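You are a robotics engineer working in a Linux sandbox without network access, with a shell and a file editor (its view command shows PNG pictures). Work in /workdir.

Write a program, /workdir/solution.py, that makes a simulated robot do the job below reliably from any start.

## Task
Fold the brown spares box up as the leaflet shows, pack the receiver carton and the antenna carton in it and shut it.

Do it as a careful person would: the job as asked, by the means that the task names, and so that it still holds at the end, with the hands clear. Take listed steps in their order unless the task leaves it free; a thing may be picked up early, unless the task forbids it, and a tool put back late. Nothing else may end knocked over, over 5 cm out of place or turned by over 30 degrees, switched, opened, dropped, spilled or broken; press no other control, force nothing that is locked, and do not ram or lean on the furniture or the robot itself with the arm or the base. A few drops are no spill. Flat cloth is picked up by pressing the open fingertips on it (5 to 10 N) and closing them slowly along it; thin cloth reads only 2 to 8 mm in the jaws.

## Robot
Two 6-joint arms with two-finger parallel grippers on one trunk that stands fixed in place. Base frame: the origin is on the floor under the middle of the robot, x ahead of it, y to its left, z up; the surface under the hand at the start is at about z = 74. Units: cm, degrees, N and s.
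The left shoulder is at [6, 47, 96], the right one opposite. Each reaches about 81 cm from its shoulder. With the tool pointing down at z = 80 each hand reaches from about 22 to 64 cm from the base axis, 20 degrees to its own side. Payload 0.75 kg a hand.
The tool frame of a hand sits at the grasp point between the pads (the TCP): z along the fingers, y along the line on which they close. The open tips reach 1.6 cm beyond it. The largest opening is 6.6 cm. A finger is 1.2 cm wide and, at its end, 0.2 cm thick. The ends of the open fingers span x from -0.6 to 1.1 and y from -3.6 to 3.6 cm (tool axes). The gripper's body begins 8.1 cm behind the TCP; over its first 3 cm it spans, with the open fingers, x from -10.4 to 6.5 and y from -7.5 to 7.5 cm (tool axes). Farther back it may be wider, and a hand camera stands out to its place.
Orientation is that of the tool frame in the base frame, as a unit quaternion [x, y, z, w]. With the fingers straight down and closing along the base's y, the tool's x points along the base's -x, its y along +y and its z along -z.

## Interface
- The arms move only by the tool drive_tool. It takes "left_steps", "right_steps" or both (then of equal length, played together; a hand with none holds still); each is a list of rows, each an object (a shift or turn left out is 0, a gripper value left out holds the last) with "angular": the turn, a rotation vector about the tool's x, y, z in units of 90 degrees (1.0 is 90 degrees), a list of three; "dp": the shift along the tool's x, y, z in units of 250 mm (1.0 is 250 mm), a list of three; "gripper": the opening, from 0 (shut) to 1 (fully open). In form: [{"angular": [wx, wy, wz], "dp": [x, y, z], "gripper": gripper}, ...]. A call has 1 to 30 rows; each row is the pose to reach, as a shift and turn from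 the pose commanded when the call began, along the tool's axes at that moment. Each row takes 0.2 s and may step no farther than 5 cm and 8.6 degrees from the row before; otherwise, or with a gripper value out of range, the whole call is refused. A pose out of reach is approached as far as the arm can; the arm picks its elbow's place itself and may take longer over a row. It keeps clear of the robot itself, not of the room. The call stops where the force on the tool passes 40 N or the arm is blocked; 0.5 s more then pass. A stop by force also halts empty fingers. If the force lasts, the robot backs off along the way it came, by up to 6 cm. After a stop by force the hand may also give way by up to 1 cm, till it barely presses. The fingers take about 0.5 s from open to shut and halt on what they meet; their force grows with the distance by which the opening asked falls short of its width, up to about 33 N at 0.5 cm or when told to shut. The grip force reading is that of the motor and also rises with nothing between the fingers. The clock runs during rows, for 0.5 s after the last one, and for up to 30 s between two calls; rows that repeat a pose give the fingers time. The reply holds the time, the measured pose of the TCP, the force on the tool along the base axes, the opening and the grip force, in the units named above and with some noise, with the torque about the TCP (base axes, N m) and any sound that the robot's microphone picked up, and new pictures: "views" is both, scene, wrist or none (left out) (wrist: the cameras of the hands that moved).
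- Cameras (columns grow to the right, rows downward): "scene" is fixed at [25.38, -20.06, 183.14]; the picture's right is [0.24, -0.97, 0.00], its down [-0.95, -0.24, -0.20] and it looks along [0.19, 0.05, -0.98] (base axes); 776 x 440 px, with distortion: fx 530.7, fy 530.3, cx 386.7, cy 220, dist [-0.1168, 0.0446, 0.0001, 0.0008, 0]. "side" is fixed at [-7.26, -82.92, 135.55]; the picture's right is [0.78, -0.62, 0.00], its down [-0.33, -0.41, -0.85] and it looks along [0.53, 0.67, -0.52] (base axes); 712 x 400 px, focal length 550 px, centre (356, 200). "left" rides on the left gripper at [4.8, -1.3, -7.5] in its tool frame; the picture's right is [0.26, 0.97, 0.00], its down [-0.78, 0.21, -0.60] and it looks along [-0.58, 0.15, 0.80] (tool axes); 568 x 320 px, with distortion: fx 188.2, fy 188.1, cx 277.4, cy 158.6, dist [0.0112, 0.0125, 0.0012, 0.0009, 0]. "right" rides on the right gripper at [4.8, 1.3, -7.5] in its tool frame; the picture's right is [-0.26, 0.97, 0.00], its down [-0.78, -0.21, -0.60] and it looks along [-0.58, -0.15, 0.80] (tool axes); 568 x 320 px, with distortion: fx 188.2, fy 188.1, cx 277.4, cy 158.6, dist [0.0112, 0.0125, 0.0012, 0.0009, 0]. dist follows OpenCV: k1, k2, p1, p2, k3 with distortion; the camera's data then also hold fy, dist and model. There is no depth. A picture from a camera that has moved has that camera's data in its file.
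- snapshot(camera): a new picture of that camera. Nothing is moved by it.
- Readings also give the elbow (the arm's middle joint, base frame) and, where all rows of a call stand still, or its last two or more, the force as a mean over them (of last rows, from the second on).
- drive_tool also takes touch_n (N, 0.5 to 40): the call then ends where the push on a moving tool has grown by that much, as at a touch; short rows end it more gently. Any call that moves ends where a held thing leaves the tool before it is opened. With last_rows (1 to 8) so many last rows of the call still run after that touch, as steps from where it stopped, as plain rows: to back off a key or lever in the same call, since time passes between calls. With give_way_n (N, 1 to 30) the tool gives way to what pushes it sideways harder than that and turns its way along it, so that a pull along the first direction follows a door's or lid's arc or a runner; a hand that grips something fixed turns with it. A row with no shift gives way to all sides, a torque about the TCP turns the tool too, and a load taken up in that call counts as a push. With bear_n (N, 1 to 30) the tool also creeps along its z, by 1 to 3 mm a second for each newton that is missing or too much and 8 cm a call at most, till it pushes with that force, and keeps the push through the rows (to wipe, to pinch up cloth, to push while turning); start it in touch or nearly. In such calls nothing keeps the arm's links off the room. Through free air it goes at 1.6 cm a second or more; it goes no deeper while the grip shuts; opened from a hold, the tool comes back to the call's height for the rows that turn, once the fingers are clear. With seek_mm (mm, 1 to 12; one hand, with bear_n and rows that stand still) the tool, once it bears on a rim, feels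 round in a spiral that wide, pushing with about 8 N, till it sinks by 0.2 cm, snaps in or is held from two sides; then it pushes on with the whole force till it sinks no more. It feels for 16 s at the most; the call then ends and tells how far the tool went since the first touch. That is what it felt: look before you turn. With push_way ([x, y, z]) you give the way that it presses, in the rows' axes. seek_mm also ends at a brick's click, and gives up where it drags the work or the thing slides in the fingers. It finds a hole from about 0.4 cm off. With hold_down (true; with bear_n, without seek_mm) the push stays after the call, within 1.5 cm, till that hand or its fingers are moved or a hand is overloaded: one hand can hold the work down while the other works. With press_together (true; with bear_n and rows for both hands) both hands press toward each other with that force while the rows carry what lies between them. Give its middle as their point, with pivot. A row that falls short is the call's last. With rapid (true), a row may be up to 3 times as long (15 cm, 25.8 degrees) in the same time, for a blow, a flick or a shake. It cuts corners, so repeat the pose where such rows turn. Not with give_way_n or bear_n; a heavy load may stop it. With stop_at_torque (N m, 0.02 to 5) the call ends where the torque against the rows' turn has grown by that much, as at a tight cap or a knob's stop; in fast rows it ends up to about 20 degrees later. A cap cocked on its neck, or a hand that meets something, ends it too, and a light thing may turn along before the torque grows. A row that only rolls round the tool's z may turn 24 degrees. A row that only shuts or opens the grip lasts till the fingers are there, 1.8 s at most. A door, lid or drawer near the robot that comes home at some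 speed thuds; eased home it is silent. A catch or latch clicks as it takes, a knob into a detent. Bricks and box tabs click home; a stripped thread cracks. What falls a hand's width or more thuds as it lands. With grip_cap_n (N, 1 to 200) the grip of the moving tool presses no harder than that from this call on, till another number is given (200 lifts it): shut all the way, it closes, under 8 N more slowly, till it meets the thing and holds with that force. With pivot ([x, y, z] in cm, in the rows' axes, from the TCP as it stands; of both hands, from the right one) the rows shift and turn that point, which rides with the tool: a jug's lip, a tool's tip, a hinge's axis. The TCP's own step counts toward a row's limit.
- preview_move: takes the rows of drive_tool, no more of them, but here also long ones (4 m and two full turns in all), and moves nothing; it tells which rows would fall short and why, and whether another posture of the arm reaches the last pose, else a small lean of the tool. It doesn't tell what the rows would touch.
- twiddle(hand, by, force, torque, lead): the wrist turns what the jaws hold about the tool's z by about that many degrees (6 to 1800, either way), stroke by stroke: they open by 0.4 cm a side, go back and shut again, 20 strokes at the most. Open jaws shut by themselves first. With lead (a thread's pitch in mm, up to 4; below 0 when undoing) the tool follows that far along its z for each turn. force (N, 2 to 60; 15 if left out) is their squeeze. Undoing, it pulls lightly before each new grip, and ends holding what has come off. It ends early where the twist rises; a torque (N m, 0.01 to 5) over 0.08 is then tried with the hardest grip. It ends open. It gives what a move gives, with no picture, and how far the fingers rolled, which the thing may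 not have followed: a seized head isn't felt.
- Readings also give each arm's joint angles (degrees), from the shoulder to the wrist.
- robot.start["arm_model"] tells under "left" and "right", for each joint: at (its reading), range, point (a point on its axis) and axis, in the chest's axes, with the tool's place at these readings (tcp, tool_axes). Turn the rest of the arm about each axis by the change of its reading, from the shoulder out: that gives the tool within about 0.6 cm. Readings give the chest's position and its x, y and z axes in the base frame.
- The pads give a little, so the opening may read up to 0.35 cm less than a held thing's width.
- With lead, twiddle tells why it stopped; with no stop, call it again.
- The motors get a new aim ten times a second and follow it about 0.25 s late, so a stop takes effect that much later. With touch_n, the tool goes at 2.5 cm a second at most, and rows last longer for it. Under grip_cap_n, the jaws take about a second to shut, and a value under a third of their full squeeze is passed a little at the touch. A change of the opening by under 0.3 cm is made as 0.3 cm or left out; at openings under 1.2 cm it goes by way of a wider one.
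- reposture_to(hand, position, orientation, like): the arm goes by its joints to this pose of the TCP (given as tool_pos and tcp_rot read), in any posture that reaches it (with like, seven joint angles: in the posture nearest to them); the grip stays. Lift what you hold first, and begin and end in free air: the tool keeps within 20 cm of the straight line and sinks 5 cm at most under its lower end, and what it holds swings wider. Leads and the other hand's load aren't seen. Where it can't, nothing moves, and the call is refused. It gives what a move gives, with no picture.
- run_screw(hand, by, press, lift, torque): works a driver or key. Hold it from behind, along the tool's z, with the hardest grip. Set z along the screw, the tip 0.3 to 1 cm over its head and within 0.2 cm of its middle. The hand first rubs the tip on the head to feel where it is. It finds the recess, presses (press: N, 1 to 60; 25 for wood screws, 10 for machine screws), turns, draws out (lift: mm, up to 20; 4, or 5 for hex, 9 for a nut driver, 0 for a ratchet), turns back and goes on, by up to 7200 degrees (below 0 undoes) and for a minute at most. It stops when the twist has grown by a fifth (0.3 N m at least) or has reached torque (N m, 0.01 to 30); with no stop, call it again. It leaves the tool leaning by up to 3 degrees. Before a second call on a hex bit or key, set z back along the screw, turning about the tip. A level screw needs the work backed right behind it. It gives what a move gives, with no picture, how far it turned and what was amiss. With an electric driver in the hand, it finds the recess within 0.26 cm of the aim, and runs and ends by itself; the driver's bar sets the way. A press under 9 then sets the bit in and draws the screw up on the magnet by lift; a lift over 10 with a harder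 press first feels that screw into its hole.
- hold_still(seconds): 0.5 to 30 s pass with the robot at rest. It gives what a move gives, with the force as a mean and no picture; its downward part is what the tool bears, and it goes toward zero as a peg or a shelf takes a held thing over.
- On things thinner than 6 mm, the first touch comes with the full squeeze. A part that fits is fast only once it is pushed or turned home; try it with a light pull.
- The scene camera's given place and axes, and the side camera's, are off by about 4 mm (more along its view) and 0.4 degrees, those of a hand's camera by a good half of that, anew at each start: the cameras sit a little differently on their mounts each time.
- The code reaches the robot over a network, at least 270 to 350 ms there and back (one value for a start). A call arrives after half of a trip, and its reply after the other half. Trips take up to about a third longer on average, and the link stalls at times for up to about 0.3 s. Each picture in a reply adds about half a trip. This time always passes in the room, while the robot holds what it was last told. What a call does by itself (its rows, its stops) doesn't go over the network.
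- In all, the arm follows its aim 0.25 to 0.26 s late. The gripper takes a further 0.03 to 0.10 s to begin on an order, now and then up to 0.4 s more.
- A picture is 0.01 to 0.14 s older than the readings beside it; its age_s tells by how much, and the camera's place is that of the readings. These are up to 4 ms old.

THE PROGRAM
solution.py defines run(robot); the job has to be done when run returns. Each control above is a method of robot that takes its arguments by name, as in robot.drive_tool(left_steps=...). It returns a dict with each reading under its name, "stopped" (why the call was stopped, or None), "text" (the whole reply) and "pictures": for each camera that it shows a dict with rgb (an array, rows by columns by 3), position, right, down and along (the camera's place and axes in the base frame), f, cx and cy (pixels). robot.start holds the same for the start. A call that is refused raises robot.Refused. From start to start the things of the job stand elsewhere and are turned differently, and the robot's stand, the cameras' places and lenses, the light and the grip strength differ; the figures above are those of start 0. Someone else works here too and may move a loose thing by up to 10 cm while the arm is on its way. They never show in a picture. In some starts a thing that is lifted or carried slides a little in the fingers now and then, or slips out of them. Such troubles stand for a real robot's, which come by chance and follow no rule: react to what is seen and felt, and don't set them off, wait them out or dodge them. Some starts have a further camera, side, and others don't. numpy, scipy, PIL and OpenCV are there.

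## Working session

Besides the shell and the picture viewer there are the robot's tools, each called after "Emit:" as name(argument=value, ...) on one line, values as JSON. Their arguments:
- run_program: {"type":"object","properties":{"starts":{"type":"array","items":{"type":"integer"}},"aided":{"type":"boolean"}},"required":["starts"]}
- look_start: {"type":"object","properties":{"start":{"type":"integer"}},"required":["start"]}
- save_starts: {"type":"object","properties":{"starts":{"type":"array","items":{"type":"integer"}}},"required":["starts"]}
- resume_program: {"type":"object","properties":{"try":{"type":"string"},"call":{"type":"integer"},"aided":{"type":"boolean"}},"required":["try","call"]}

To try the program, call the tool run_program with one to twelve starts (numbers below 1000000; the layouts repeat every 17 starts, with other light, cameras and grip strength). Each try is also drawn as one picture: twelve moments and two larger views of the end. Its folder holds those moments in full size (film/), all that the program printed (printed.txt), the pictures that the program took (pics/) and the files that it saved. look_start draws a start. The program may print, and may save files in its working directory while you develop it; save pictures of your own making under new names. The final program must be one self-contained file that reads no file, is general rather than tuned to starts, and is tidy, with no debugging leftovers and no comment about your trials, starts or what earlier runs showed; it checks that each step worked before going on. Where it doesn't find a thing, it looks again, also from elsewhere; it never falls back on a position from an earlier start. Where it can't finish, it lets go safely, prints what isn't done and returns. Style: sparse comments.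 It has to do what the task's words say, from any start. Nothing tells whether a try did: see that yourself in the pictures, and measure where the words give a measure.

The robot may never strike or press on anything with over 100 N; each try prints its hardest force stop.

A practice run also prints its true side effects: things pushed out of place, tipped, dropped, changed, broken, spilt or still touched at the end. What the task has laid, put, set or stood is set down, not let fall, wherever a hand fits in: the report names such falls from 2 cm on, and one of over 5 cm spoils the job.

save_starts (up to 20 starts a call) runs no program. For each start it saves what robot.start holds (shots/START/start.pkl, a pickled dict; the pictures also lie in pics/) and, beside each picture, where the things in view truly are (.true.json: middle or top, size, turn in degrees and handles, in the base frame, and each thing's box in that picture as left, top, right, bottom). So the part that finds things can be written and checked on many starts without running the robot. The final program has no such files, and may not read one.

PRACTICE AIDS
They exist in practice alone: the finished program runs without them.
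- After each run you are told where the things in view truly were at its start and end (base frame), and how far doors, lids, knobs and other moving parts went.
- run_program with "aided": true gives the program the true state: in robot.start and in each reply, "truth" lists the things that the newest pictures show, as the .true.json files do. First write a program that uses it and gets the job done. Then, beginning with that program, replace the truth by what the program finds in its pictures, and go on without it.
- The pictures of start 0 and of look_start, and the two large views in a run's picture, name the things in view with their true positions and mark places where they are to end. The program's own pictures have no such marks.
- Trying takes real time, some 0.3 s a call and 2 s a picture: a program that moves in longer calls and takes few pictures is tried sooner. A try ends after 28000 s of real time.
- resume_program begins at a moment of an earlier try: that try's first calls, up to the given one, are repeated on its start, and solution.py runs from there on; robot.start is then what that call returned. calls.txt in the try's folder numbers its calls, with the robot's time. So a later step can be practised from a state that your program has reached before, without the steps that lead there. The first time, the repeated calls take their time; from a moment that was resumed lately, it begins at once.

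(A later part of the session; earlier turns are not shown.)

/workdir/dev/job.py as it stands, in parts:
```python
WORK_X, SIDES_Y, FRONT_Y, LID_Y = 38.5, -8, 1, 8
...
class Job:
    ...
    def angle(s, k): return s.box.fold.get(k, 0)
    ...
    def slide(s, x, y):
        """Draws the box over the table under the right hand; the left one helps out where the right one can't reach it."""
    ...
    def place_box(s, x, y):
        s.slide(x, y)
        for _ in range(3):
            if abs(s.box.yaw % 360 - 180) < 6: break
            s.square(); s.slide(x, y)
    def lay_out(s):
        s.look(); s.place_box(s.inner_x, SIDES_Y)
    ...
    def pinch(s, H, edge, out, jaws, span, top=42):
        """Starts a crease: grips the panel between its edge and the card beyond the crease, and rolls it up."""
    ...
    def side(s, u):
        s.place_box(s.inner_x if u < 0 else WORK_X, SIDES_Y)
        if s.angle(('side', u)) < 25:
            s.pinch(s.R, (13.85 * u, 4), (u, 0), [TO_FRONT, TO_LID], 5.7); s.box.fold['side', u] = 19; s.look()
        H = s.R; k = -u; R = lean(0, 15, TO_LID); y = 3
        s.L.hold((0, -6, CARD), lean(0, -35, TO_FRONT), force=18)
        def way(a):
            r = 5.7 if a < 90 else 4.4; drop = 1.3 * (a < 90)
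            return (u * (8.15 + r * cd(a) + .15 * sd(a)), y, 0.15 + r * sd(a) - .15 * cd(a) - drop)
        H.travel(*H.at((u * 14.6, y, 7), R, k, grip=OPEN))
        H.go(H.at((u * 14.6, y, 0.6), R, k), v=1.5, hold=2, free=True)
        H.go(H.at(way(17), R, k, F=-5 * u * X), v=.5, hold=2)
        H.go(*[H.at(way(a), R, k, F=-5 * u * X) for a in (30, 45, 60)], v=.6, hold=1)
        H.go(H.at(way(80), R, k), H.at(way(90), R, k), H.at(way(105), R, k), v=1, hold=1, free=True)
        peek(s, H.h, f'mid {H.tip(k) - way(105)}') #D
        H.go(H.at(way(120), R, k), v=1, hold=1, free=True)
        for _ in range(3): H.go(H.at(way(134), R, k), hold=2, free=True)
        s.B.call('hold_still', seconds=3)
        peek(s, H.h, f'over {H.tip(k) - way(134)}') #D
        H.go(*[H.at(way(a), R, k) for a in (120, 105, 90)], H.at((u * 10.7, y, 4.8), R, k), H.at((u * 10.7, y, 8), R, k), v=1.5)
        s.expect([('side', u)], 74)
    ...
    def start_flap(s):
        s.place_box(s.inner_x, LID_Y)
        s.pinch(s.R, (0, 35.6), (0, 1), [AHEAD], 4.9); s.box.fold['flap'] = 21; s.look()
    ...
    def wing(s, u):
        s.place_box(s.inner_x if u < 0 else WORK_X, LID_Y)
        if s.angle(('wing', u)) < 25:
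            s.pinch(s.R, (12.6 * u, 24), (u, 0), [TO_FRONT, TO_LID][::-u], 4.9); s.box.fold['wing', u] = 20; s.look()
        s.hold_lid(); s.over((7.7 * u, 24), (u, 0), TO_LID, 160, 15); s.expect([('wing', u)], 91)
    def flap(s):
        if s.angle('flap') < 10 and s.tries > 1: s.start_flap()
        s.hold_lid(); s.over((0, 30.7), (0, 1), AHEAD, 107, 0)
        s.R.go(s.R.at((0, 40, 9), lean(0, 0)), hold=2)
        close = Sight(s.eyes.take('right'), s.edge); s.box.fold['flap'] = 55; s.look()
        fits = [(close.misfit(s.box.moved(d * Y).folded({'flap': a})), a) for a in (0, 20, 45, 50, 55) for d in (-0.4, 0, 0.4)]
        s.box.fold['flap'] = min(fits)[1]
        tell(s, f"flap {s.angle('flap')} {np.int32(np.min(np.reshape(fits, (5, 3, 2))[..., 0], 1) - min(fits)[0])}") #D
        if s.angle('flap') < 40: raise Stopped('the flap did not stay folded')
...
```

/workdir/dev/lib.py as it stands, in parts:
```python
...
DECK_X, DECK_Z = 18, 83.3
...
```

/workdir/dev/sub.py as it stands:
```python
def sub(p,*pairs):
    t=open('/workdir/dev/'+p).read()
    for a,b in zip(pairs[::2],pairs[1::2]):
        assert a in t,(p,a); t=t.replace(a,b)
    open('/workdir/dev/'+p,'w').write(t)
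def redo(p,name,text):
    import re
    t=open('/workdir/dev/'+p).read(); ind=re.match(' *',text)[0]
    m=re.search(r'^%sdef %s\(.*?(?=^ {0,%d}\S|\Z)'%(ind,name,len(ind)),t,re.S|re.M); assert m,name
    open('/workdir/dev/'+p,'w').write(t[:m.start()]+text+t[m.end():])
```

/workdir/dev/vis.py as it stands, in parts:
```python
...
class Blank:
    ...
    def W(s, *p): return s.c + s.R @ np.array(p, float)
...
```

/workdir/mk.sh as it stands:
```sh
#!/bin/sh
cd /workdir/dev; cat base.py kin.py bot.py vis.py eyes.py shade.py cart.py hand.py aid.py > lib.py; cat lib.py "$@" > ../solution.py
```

```bash
cd /workdir; python3 - <<'EOF'
import sys; sys.path.insert(0,'/workdir/dev')
from sub import *
sub('job.py','''    def lay_out(s):''','''    def present(s, edge, y):
        """Places the box so that the panel with this edge is within reach and clear of the robot's deck."""
        s.place_box(s.inner_x if edge[0] < 0 else WORK_X + 0.6, y)
        if s.box.W(*edge, 0)[0] < DECK_X + 6.7: s.slide(s.box.x + 1.8, y)
    def lay_out(s):''',
'''        s.place_box(s.inner_x if u < 0 else WORK_X, SIDES_Y)
        if s.angle(('side', u)) < 25:
            s.pinch(s.R, (13.85 * u, 4), (u, 0)''','''        edge = 13.85 * u, 4; s.present(edge, SIDES_Y)
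        if s.angle(('side', u)) < 25:
            s.pinch(s.R, edge, (u, 0)''',
'''        s.place_box(s.inner_x if u < 0 else WORK_X, LID_Y)
        if s.angle(('wing', u)) < 25:
            s.pinch(s.R, (12.6 * u, 24), (u, 0)''','''        edge = 12.6 * u, 24; s.present(edge, LID_Y)
        if s.angle(('wing', u)) < 25:
            s.pinch(s.R, edge, (u, 0)''',
'''        if s.angle('flap') < 10 and s.tries > 1: s.start_flap()
''','''        if s.angle('flap') < 10 and s.tries > 1: s.start_flap()
        s.place_box(WORK_X, LID_Y)
''')
EOF
./mk.sh job.py; python3 -c "import solution"; sed -n 60,140p dev/vis.py; cat dev/eyes.py
```

```text
        for k, (R, t) in F.items():
            if k == skip: continue
            e, d = R.T @ (eye - t), (P - eye) @ R
            m = -e[2] / np.where(abs(d[:, 2]) < 1e-9, 1e-9, d[:, 2])
            best = np.where((m > 0) & (m < best) & covers(k, e + m[:, None] * d), m, best)
        return best
    def outline(s, eye):
        """Points (panel, flat place, along, outward) of the edges that are seen against the table."""
        F = s.frames(); out = []
        for k in PANELS:
            R, t = F[k]; P, T, N = BORDERS[k].transpose(1, 0, 2)
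            ray = P - R.T @ (eye - t); side = np.cross(ray, T)
            side *= np.sign(np.sum(side * N, 1))[:, None] / np.linalg.norm(side, axis=1)[:, None]
            P = P + np.sign(side[:, 2:]) * Z * CARD / 2
            seen = np.all([np.isinf(s.depth(eye, (P + d * side) @ R.T + t, F, k)) for d in (0.1, 0.6)], 0)
            out += [(k, P[seen], T[seen], side[seen])]
        return out
    def place(s, edges):
        F = s.frames()
        return [np.vstack([e[i] @ F[e[0]][0].T + (F[e[0]][1] if i == 1 else 0) for e in edges]) for i in (1, 2, 3)]
class View:
    def __init__(s, pic):
        s.rgb = np.asarray(pic['rgb'])[..., :3].astype(np.float32)
        s.p = np.array(pic['position'], float)
        s.R = Rot.from_matrix(np.column_stack([pic['right'], pic['down'], pic['along']])).as_matrix()
        s.f = np.array([pic['f'], pic.get('fy', pic['f'])]); s.c = np.array([pic['cx'], pic['cy']])
        s.dist = np.zeros(5) if pic.get('dist') is None else np.array(pic['dist'], float)
        s.lum = np.log(cv2.GaussianBlur(s.rgb[..., 0] + s.rgb[..., 1], (0, 0), 0.7) + 20)
        s.dim = np.percentile(s.lum, 75) - 0.95
    def project(s, P, p=None, R=None):
        Q = (P - (s.p if p is None else p)) @ (s.R if R is None else R)
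        z = np.maximum(Q[..., 2], 0.3 * np.linalg.norm(Q, axis=-1)); x, y = Q[..., 0] / z, Q[..., 1] / z
        k1, k2, p1, p2, k3 = s.dist; r = x * x + y * y; k = 1 + r * (k1 + r * (k2 + r * k3))
        x, y = x * k + 2 * p1 * x * y + p2 * (r + 2 * x * x), y * k + p1 * (r + 2 * y * y) + 2 * p2 * x * y
        return np.stack([x, y], -1) * s.f + s.c
    def sample(s, img, uv):
        return map_coordinates(img, [uv[..., 1], uv[..., 0]], order=1, cval=np.nan)
    def normals(s, P, T, N):
        uv = s.project(P); t = s.project(P + 0.05 * T) - uv; t /= np.linalg.norm(t, axis=1)[:, None] + 1e-9
        n = t[:, ::-1] * [1, -1]
        return uv, t, n * np.sign(np.sum(n * (s.project(P + 0.05 * N) - uv), 1))[:, None]
    def find_edges(s, P, T, N, reach):
        """Where the picture steps from card to brighter table near each point: pixel, normal, found."""
        uv, t, n = s.normals(P, T, N); d = np.arange(-reach - 3, reach + 3.1, 0.5)
        line = uv[:, None] + d[:, None] * n[:, None]
        L = np.mean([s.sample(s.lum, line + a * t[:, None]) for a in (-1.5, 0, 1.5)], 0)
        rise = np.nan_to_num(L[:, 8:-4] - L[:, 4:-8]); lo, hi = L[:, :-12], L[:, 12:]
        rise[~((hi - lo > 0.02) & (lo > s.dim))] = 0
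        i = np.clip(np.argmax(np.minimum(rise, 0.25) + 0.1 * rise - 0.03 * abs(d[6:-6]) / reach, 1), 1, rise.shape[1] - 2)
        a, b, c = (rise[np.arange(len(i)), i + j] for j in (-1, 0, 1))
        shift = d[6:-6][i] + 0.25 * np.clip((a - c) / np.minimum(a - 2 * b + c, -1e-6), -2, 2)
        return uv + shift[:, None] * n, n, (b > 0.035) & (a > 0) & (c > 0)
def solve(residual, x, prior, scale, rounds=4):
    """Robust Gauss-Newton; prior holds each unknown's spread about zero."""
    for _ in range(rounds):
        r = residual(x); J = np.column_stack([(residual(x + 1e-3 * e) - r) / 1e-3 for e in np.eye(len(x))])
        w = 1 / (1 + (r / scale) ** 2) ** 2
        x = x - np.linalg.solve(J.T @ (J * w[:, None]) + np.diag(1 / prior ** 2), J.T @ (w * r) + x / prior ** 2)
    return x, residual(x)
def aim_camera(view, box, search=8):
    """Corrects the view's pose till the known blank lies where it is seen; returns the points that fit."""
    P, T, N = box.place(box.outline(view.p)); R0 = view.R
    if search:
        blur = cv2.GaussianBlur(view.lum, (0, 0), 2); best = -1
        uv, t, n = view.normals(P, T, N)
        for a in np.arange(-search, search + 0.1, 1):
            for b in np.arange(-search, search + 0.1, 1):
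                for c in (-search / 2, 0, search / 2):
                    R = R0 @ turn([a, b, c]); uv = view.project(P, R=R)
                    step = np.nan_to_num(view.sample(blur, uv + 3 * n) - view.sample(blur, uv - 3 * n))
                    score = np.sum(np.clip(step, -0.12, 0.12) * (abs(step) < 0.6))
                    if score > best: best, view.R = score, R
    for reach in (8, 6, 4, 3, 2):
        P, T, N = box.place(box.outline(view.p))
        uv, n, ok = view.find_edges(P, T, N, reach); P, uv, n = P[ok], uv[ok], n[ok]
        x, r = solve(lambda x: np.sum((view.project(P, view.p + x[:3], view.R @ turn(x[3:])) - uv) * n, 1),
                     np.zeros(6), np.array([1, 1, 1, 3, 3, 3.]), reach / 2)
        view.p, view.R = view.p + x[:3], view.R @ turn(x[3:])
    ok = abs(r) < 1.2
    return P[ok], uv[ok], n[ok], r[ok]
STEP = 0.25
CARD_TONE = -0.2
GRID = np.stack(np.meshgrid(np.arange(0, 85, STEP), np.arange(-70, 65, STEP), TABLE, indexing='ij'), -1)[:, :, 0]
def cell(P): return (np.asarray(P)[..., :2] - GRID[0, 0, :2]) / STEP
class Map:
    """A picture laid out on the table's plane, in colours relative to the wood's."""
    def __init__(s, view, height=0):
        uv = view.project(GRID + height * Z).astype(np.float32)
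        rgb = cv2.remap(cv2.GaussianBlur(view.rgb, (0, 0), 0.7), uv[..., 0], uv[..., 1], cv2.INTER_LINEAR)
        s.seen = rgb.sum(-1) > 0; L = np.log(rgb + 8)
        C = np.stack([np.log(rgb[..., 0] + rgb[..., 1] + 20), L[..., 0] - L[..., 1], L[..., 1] - L[..., 2]], -1)
        pool = C[s.seen & (abs(GRID[..., 0] - 42) < 12) & (abs(GRID[..., 1]) < 50)]
        s.lum, s.red, s.yellow = (C - np.median(pool[pool[:, 0] >= np.percentile(pool[:, 0], 65)], 0)).transpose(2, 0, 1)
        s.warm = s.seen & (abs(s.red) < 0.2) & (abs(s.yellow) < 0.2) & (s.lum > -0.8)
SPREAD = {'scene': [.4] * 6, 'left': [.2] * 3 + [.25] * 3 + [1.5, .4, .4, 3, 3, 3] + [1, 1, .5]}
SPREAD['right'] = SPREAD['left']
class Eyes:
    """The cameras, with the errors of their mounts and of the arms' joints."""
    def __init__(s, bot):
        s.bot = bot; s.error = {c: np.zeros(len(p)) for c, p in SPREAD.items()}; s.marks = []; s.places = []; s.gain = 1
    def placed(s, v, e):
        if v.cam == 'scene': return v.given[0] + e[:3], v.given[1] @ turn(e[3:])
        p, R = true_pose(v.cam, v.q, e[6:])
        return p + R @ (v.given[0] + e[:3]), R @ turn(e[3:6]) @ v.given[1]
    def take(s, cam):
        v = View(s.bot.call('snapshot', camera=cam)['pictures'][cam]); v.cam = cam; v.given = v.p, v.R
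        v.gain = s.gain if cam == 'scene' else 1
        if cam != 'scene':
            p, R = s.bot.read(cam); v.q = ik(cam, p, R); v.given = R.T @ (v.p - p), R.T @ v.R
        v.p, v.R = s.placed(v, s.error[cam])
        return v
    def calibrate(s, views, box):
        """Fits the errors to these views of the flat blank, and to earlier ones; returns the blank's place."""
        marks = []; s.places.append([box.x, box.y, box.yaw]); i = len(s.places) - 1
        for v in views:
            P, uv, n, r = aim_camera(v, box, 0 if v.cam == 'scene' else 3 if s.error[v.cam].any() else 8)
            if len(r) > 45: marks.append((v, i, (P - box.c) @ box.R, uv, n))
        s.adjust(s.marks + marks, 6)
        box = Blank(*s.places[i]); marks = []
        for v in views:
            v.p, v.R = s.placed(v, s.error[v.cam])
            P, T, N = box.place(box.outline(v.p)); uv, n, ok = v.find_edges(P, T, N, 3)
            marks.append((v, i, (P[ok] - box.c) @ box.R, uv[ok], n[ok]))
        s.marks += marks; r = s.adjust(s.marks, 1.2)
        for h in SH: s.bot.correct(h, s.error[h][6:])
        dbg('calibrated', [len(m[2]) for m in marks], np.mean(abs(r) < 1).round(2), s.error['left'][6:], s.error['right'][6:])
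        s.gain = CARD_TONE / np.clip(np.median(Map(views[0]).lum[np.linalg.norm(GRID - box.c, axis=-1) < 8]), CARD_TONE, CARD_TONE / 2)
        dbg('  gain', s.gain) #D
        return Blank(*s.places[i])
    def adjust(s, marks, scale):
        def unpack(x): return dict(zip(SPREAD, np.split(x[:36], [6, 21]))), start + x[36:].reshape(-1, 3)
        def residual(x):
            error, places = unpack(x); out = []
            for v, i, P, uv, n in marks:
                b = Blank(*places[i])
                out.append(np.sum((v.project(P @ b.R.T + b.c, *s.placed(v, error[v.cam])) - uv) * n, 1))
            return np.concatenate(out) / 2
        start = np.array(s.places)
        x, r = solve(residual, np.concatenate([*s.error.values(), 0 * start.ravel()]),
                     np.concatenate([*SPREAD.values(), 3 + 0 * start.ravel()]), scale / 2, 6)
        s.error, places = unpack(x); s.places = list(places)
        return 2 * r
```

```bash
cd /workdir; cat dev/shade.py dev/cart.py
```

```text
RAYS = GRID + np.random.default_rng(0).uniform(-0.5, 0.5, GRID.shape) * [STEP, STEP, 0]
CUT = {k: ~np.any([covers(j, (a + b) / 2 + 0.05 * n, 0.01) for j in PANELS], 0) for k, (a, b, n) in RIMS.items()}
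SKY = np.mgrid[-2:3, -2:3].reshape(2, -1).T / 4
def shadow(outlines):
    """The dimming (log) of the table under the panels with these corners, which hide a part of the sky."""
    hidden = np.zeros(GRID.shape[:2], np.float32)
    for slant in SKY:
        mask = np.zeros(hidden.shape, np.uint8)
        for C in outlines: cv2.fillConvexPoly(mask, np.int32(16 * cell(C[:, :2] + slant * (C[:, 2:] - TABLE)))[:, ::-1], 1, shift=4)
        hidden += mask
    return cv2.GaussianBlur(np.log(1 - 0.6 * hidden / len(SKY)), (0, 0), 2)
def render(box, eye, ground):
    """Draws the box's brightness (log, relative to the table) over the ground, on the table's grid as seen from the eye."""
    frames = box.frames(); corners = {k: RIMS[k][0] @ R.T + t for k, (R, t) in frames.items()}
    raised = {k: C for k, C in corners.items() if C[:, 2].max() > TABLE + 0.8}
    dim = shadow(raised.values()); tone = ground + dim * (ground == 0); nearest = np.full(tone.shape, np.inf)
    for k, (R, t) in frames.items():
        a, _, n = RIMS[k]; C = corners[k] - eye
        C = cell(eye + C * (TABLE - eye[2]) / np.minimum(C[:, 2:], -1)).astype(int)
        part = tuple(map(slice, np.maximum(C.min(0) - 3, 0), np.maximum(C.max(0) + 5, 0)))
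        N = np.vstack([Z, -Z, n]) @ R.T; rate = (RAYS[part] - eye) @ N.T
        m = (np.r_[CARD / 2, CARD / 2, np.sum(a * n, 1)] + N @ (t - eye)) / rate
        enter = np.where(rate < 0, m, 0); depth = enter.max(-1)
        hit = (depth < np.where(rate > 0, m, np.inf).min(-1)) & (depth < nearest[part])
        shade = np.where(np.r_[0, 0, CUT[k]], -0.45, CARD_TONE - 0.65 * np.clip(1 - N[:, 2], 0, 1) ** 1.5)[enter.argmax(-1)]
        crease = np.any(((m - depth[..., None]) * rate < 0.3)[..., 2:] & ~CUT[k], -1)
        nearest[part][hit] = depth[hit]; tone[part][hit] = (shade - 0.08 * crease + dim[part] * (k not in raised))[hit]
    return tone
def slopes(tone, blur):
    tone = cv2.GaussianBlur(tone, (0, 0), blur); G = cv2.merge([cv2.Sobel(tone, -1, 1, 0), cv2.Sobel(tone, -1, 0, 1)]) / 8
    return G / (np.hypot(G[..., :1], G[..., 1:]) + 0.1)
def summit(a, b, c): return np.clip((a - c) / min(2 * (a - 2 * b + c), -1e-9), -1, 1)
def table_edge(view):
    M = Map(view); bare = np.mean(M.warm & (M.lum > -0.4), 1)[:140]
    return GRID[np.argmax(bare[6:] - bare[:-6]) + 3, 0, 0]
class Sight:
    """A picture of the table, to be matched with drawings of the box."""
    def __init__(s, view, edge):
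        M = Map(view); s.view = view; s.ground = np.float32(-1.2 * (GRID[..., 0] < edge))
        hand = cv2.dilate(np.uint8(~M.seen | ((M.red < -0.12) | (M.yellow < -0.2) | (M.lum < -1.8)) & (s.ground == 0)), np.ones((7, 7)))
        deck = view.p[0] + (DECK_X - view.p[0]) * (view.p[2] - TABLE) / (view.p[2] - DECK_Z)
        s.clear = np.float32(hand == 0)[..., None]; s.off_edge = np.float32((abs(GRID[..., :1] - edge) > 1.6) & (GRID[..., :1] > deck + 1))
        s.slopes = slopes(np.float32(M.lum * view.gain), 0.5) * s.clear * s.off_edge
    def drawn(s, box): return slopes(render(box, s.view.p, s.ground), 0.95) * s.off_edge
    def shifted(s, box, reach):
        """The best match (1 is perfect) of the box within reach of its place, and that place."""
        G = s.drawn(box); x, y, w, h = cv2.boundingRect(np.uint8(G.any(-1))); r = int(reach / STEP)
        near = cv2.copyMakeBorder(s.slopes, r, r, r, r, cv2.BORDER_CONSTANT)[y:y + h + 2 * r, x:x + w + 2 * r]
        S = cv2.matchTemplate(near, G[y:y + h, x:x + w], cv2.TM_CCORR) / np.sum(G * G)
        i, j = np.add(np.unravel_index(np.argmax(S[1:-1, 1:-1]), (2 * r - 1,) * 2), 1)
        return S[i, j], box.x + (i - r + summit(*S[i - 1:i + 2, j])) * STEP, box.y + (j - r + summit(*S[i, j - 1:j + 2])) * STEP, box.yaw
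    def find(s, box, reach, turn):
        for reach, turn, step in (reach, turn, 2), (1.5, 2.4, 0.8), (0.8, 0.6, 0.2):
            score, *place = max(s.shifted(Blank(box.x, box.y, box.yaw + a, box.fold), reach) for a in np.arange(-turn, turn + 0.01, step))
            box = Blank(*place, box.fold)
        return box, score
    def misfit(s, box): return np.sum((s.drawn(box) * s.clear - s.slopes) ** 2)
def likeliest(sights, box, folds, inertia=0):
    """The box with the one of these folds that fits the pictures best; it stays as it is unless that fits better by inertia."""
    boxes = [box] + [box.folded(fold) for fold in folds]
    return boxes[np.argmin([sum(sight.misfit(b) for sight in sights) - inertia * (b is box) for b in boxes])]
CARTONS = {'receiver': (9.2, 5.2), 'antenna': (12.0, 4.2)}
THICK = 1.6
IN_REACH = np.linalg.norm(GRID[..., :2] - SH['left'][:2], axis=-1) < 72
def tint_of(M, name, tray):
    """How much each place of the map looks like this carton's top, glare included."""
    if name == 'antenna':
        glare = np.clip((-M.red - 0.02) / 0.04, 0, 0.8) * (M.lum > -0.15) * (M.yellow > -0.32)
        yellow = np.clip((M.yellow - M.red - 0.06) / 0.1, 0, 1) * (M.red < np.maximum(0.06, 0.2 * M.yellow))
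        pale = 0.8 * (tray & (M.lum > -0.27) & (M.red < 0.045) & (M.yellow > -0.2))
        return np.max([glare, pale, yellow * (M.lum + M.yellow > -1)], 0)
    blue = -M.yellow - M.red; black = (M.lum + blue < -0.4) & (blue < 0.8)
    return np.where(black, -1, np.clip((blue - 0.12) / 0.15, 0, 1))
def search_carton(view, name, box, near=None, reach=14):
    """The carton's place, found by its colour, size and stripe, and how well it matches (1 is perfect)."""
    M = Map(view, THICK / 2); tint = tint_of(M, name, box.holds(GRID, 7.5)); plain = M.warm | box.holds(GRID, 9.5)
    tint, clutter = (cv2.GaussianBlur(np.float32(a), (0, 0), 1.2) for a in (tint * M.seen, np.maximum(tint, ~plain)))
    allowed = IN_REACH if near is None else np.linalg.norm(GRID - near.c, axis=-1) < reach
    Q = np.stack(np.mgrid[-34:35, -34:35, :1], -1)[:, :, 0] * STEP; found = []
    mean = lambda image, patch: cv2.filter2D(image, -1, patch / patch.sum())
    for yaw in range(0, 180, 3):
        P = (Q @ rz(yaw))[..., :2]; out = np.max(abs(P) - np.divide(CARTONS[name], 2), -1)
        inside, ring = np.clip(0.5 - out / STEP, 0, 1), np.clip(0.5 - (abs(out - 0.8) - 0.6) / STEP, 0, 1)
        S = mean(tint, inside) - mean(clutter, ring)
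        if name == 'antenna':
            bands = [[mean(M.lum, inside * (abs(end * P[..., 0] - x) < 0.45)) for x in (2.5, 3.85, 5.2)] for end in (1, -1)]
            S -= np.clip(0.2 - np.max([np.minimum(a, c) - b for a, b, c in bands], 0), 0, 0.2)
        i = np.unravel_index(np.argmax(S * allowed), S.shape); found.append((S[i], *GRID[i][:2], yaw))
    score, x, y, yaw = max(found)
    return Blank(x, y, yaw), score
def neighbour(view, name, box, carton):
    """The other carton, if it lies where a finger has to go down beside this one."""
    other_name, = CARTONS.keys() - {name}; other, score = search_carton(view, other_name, box, carton, 11)
    fingers = np.array([other.local(carton.W(0, u * (CARTONS[name][1] / 2 + 0.8), 0))[:2] for u in (1, -1)])
    if score > 0.4 and np.any(np.all(abs(fingers) < np.divide(CARTONS[other_name], 2) + 0.5, 1)): return other
```

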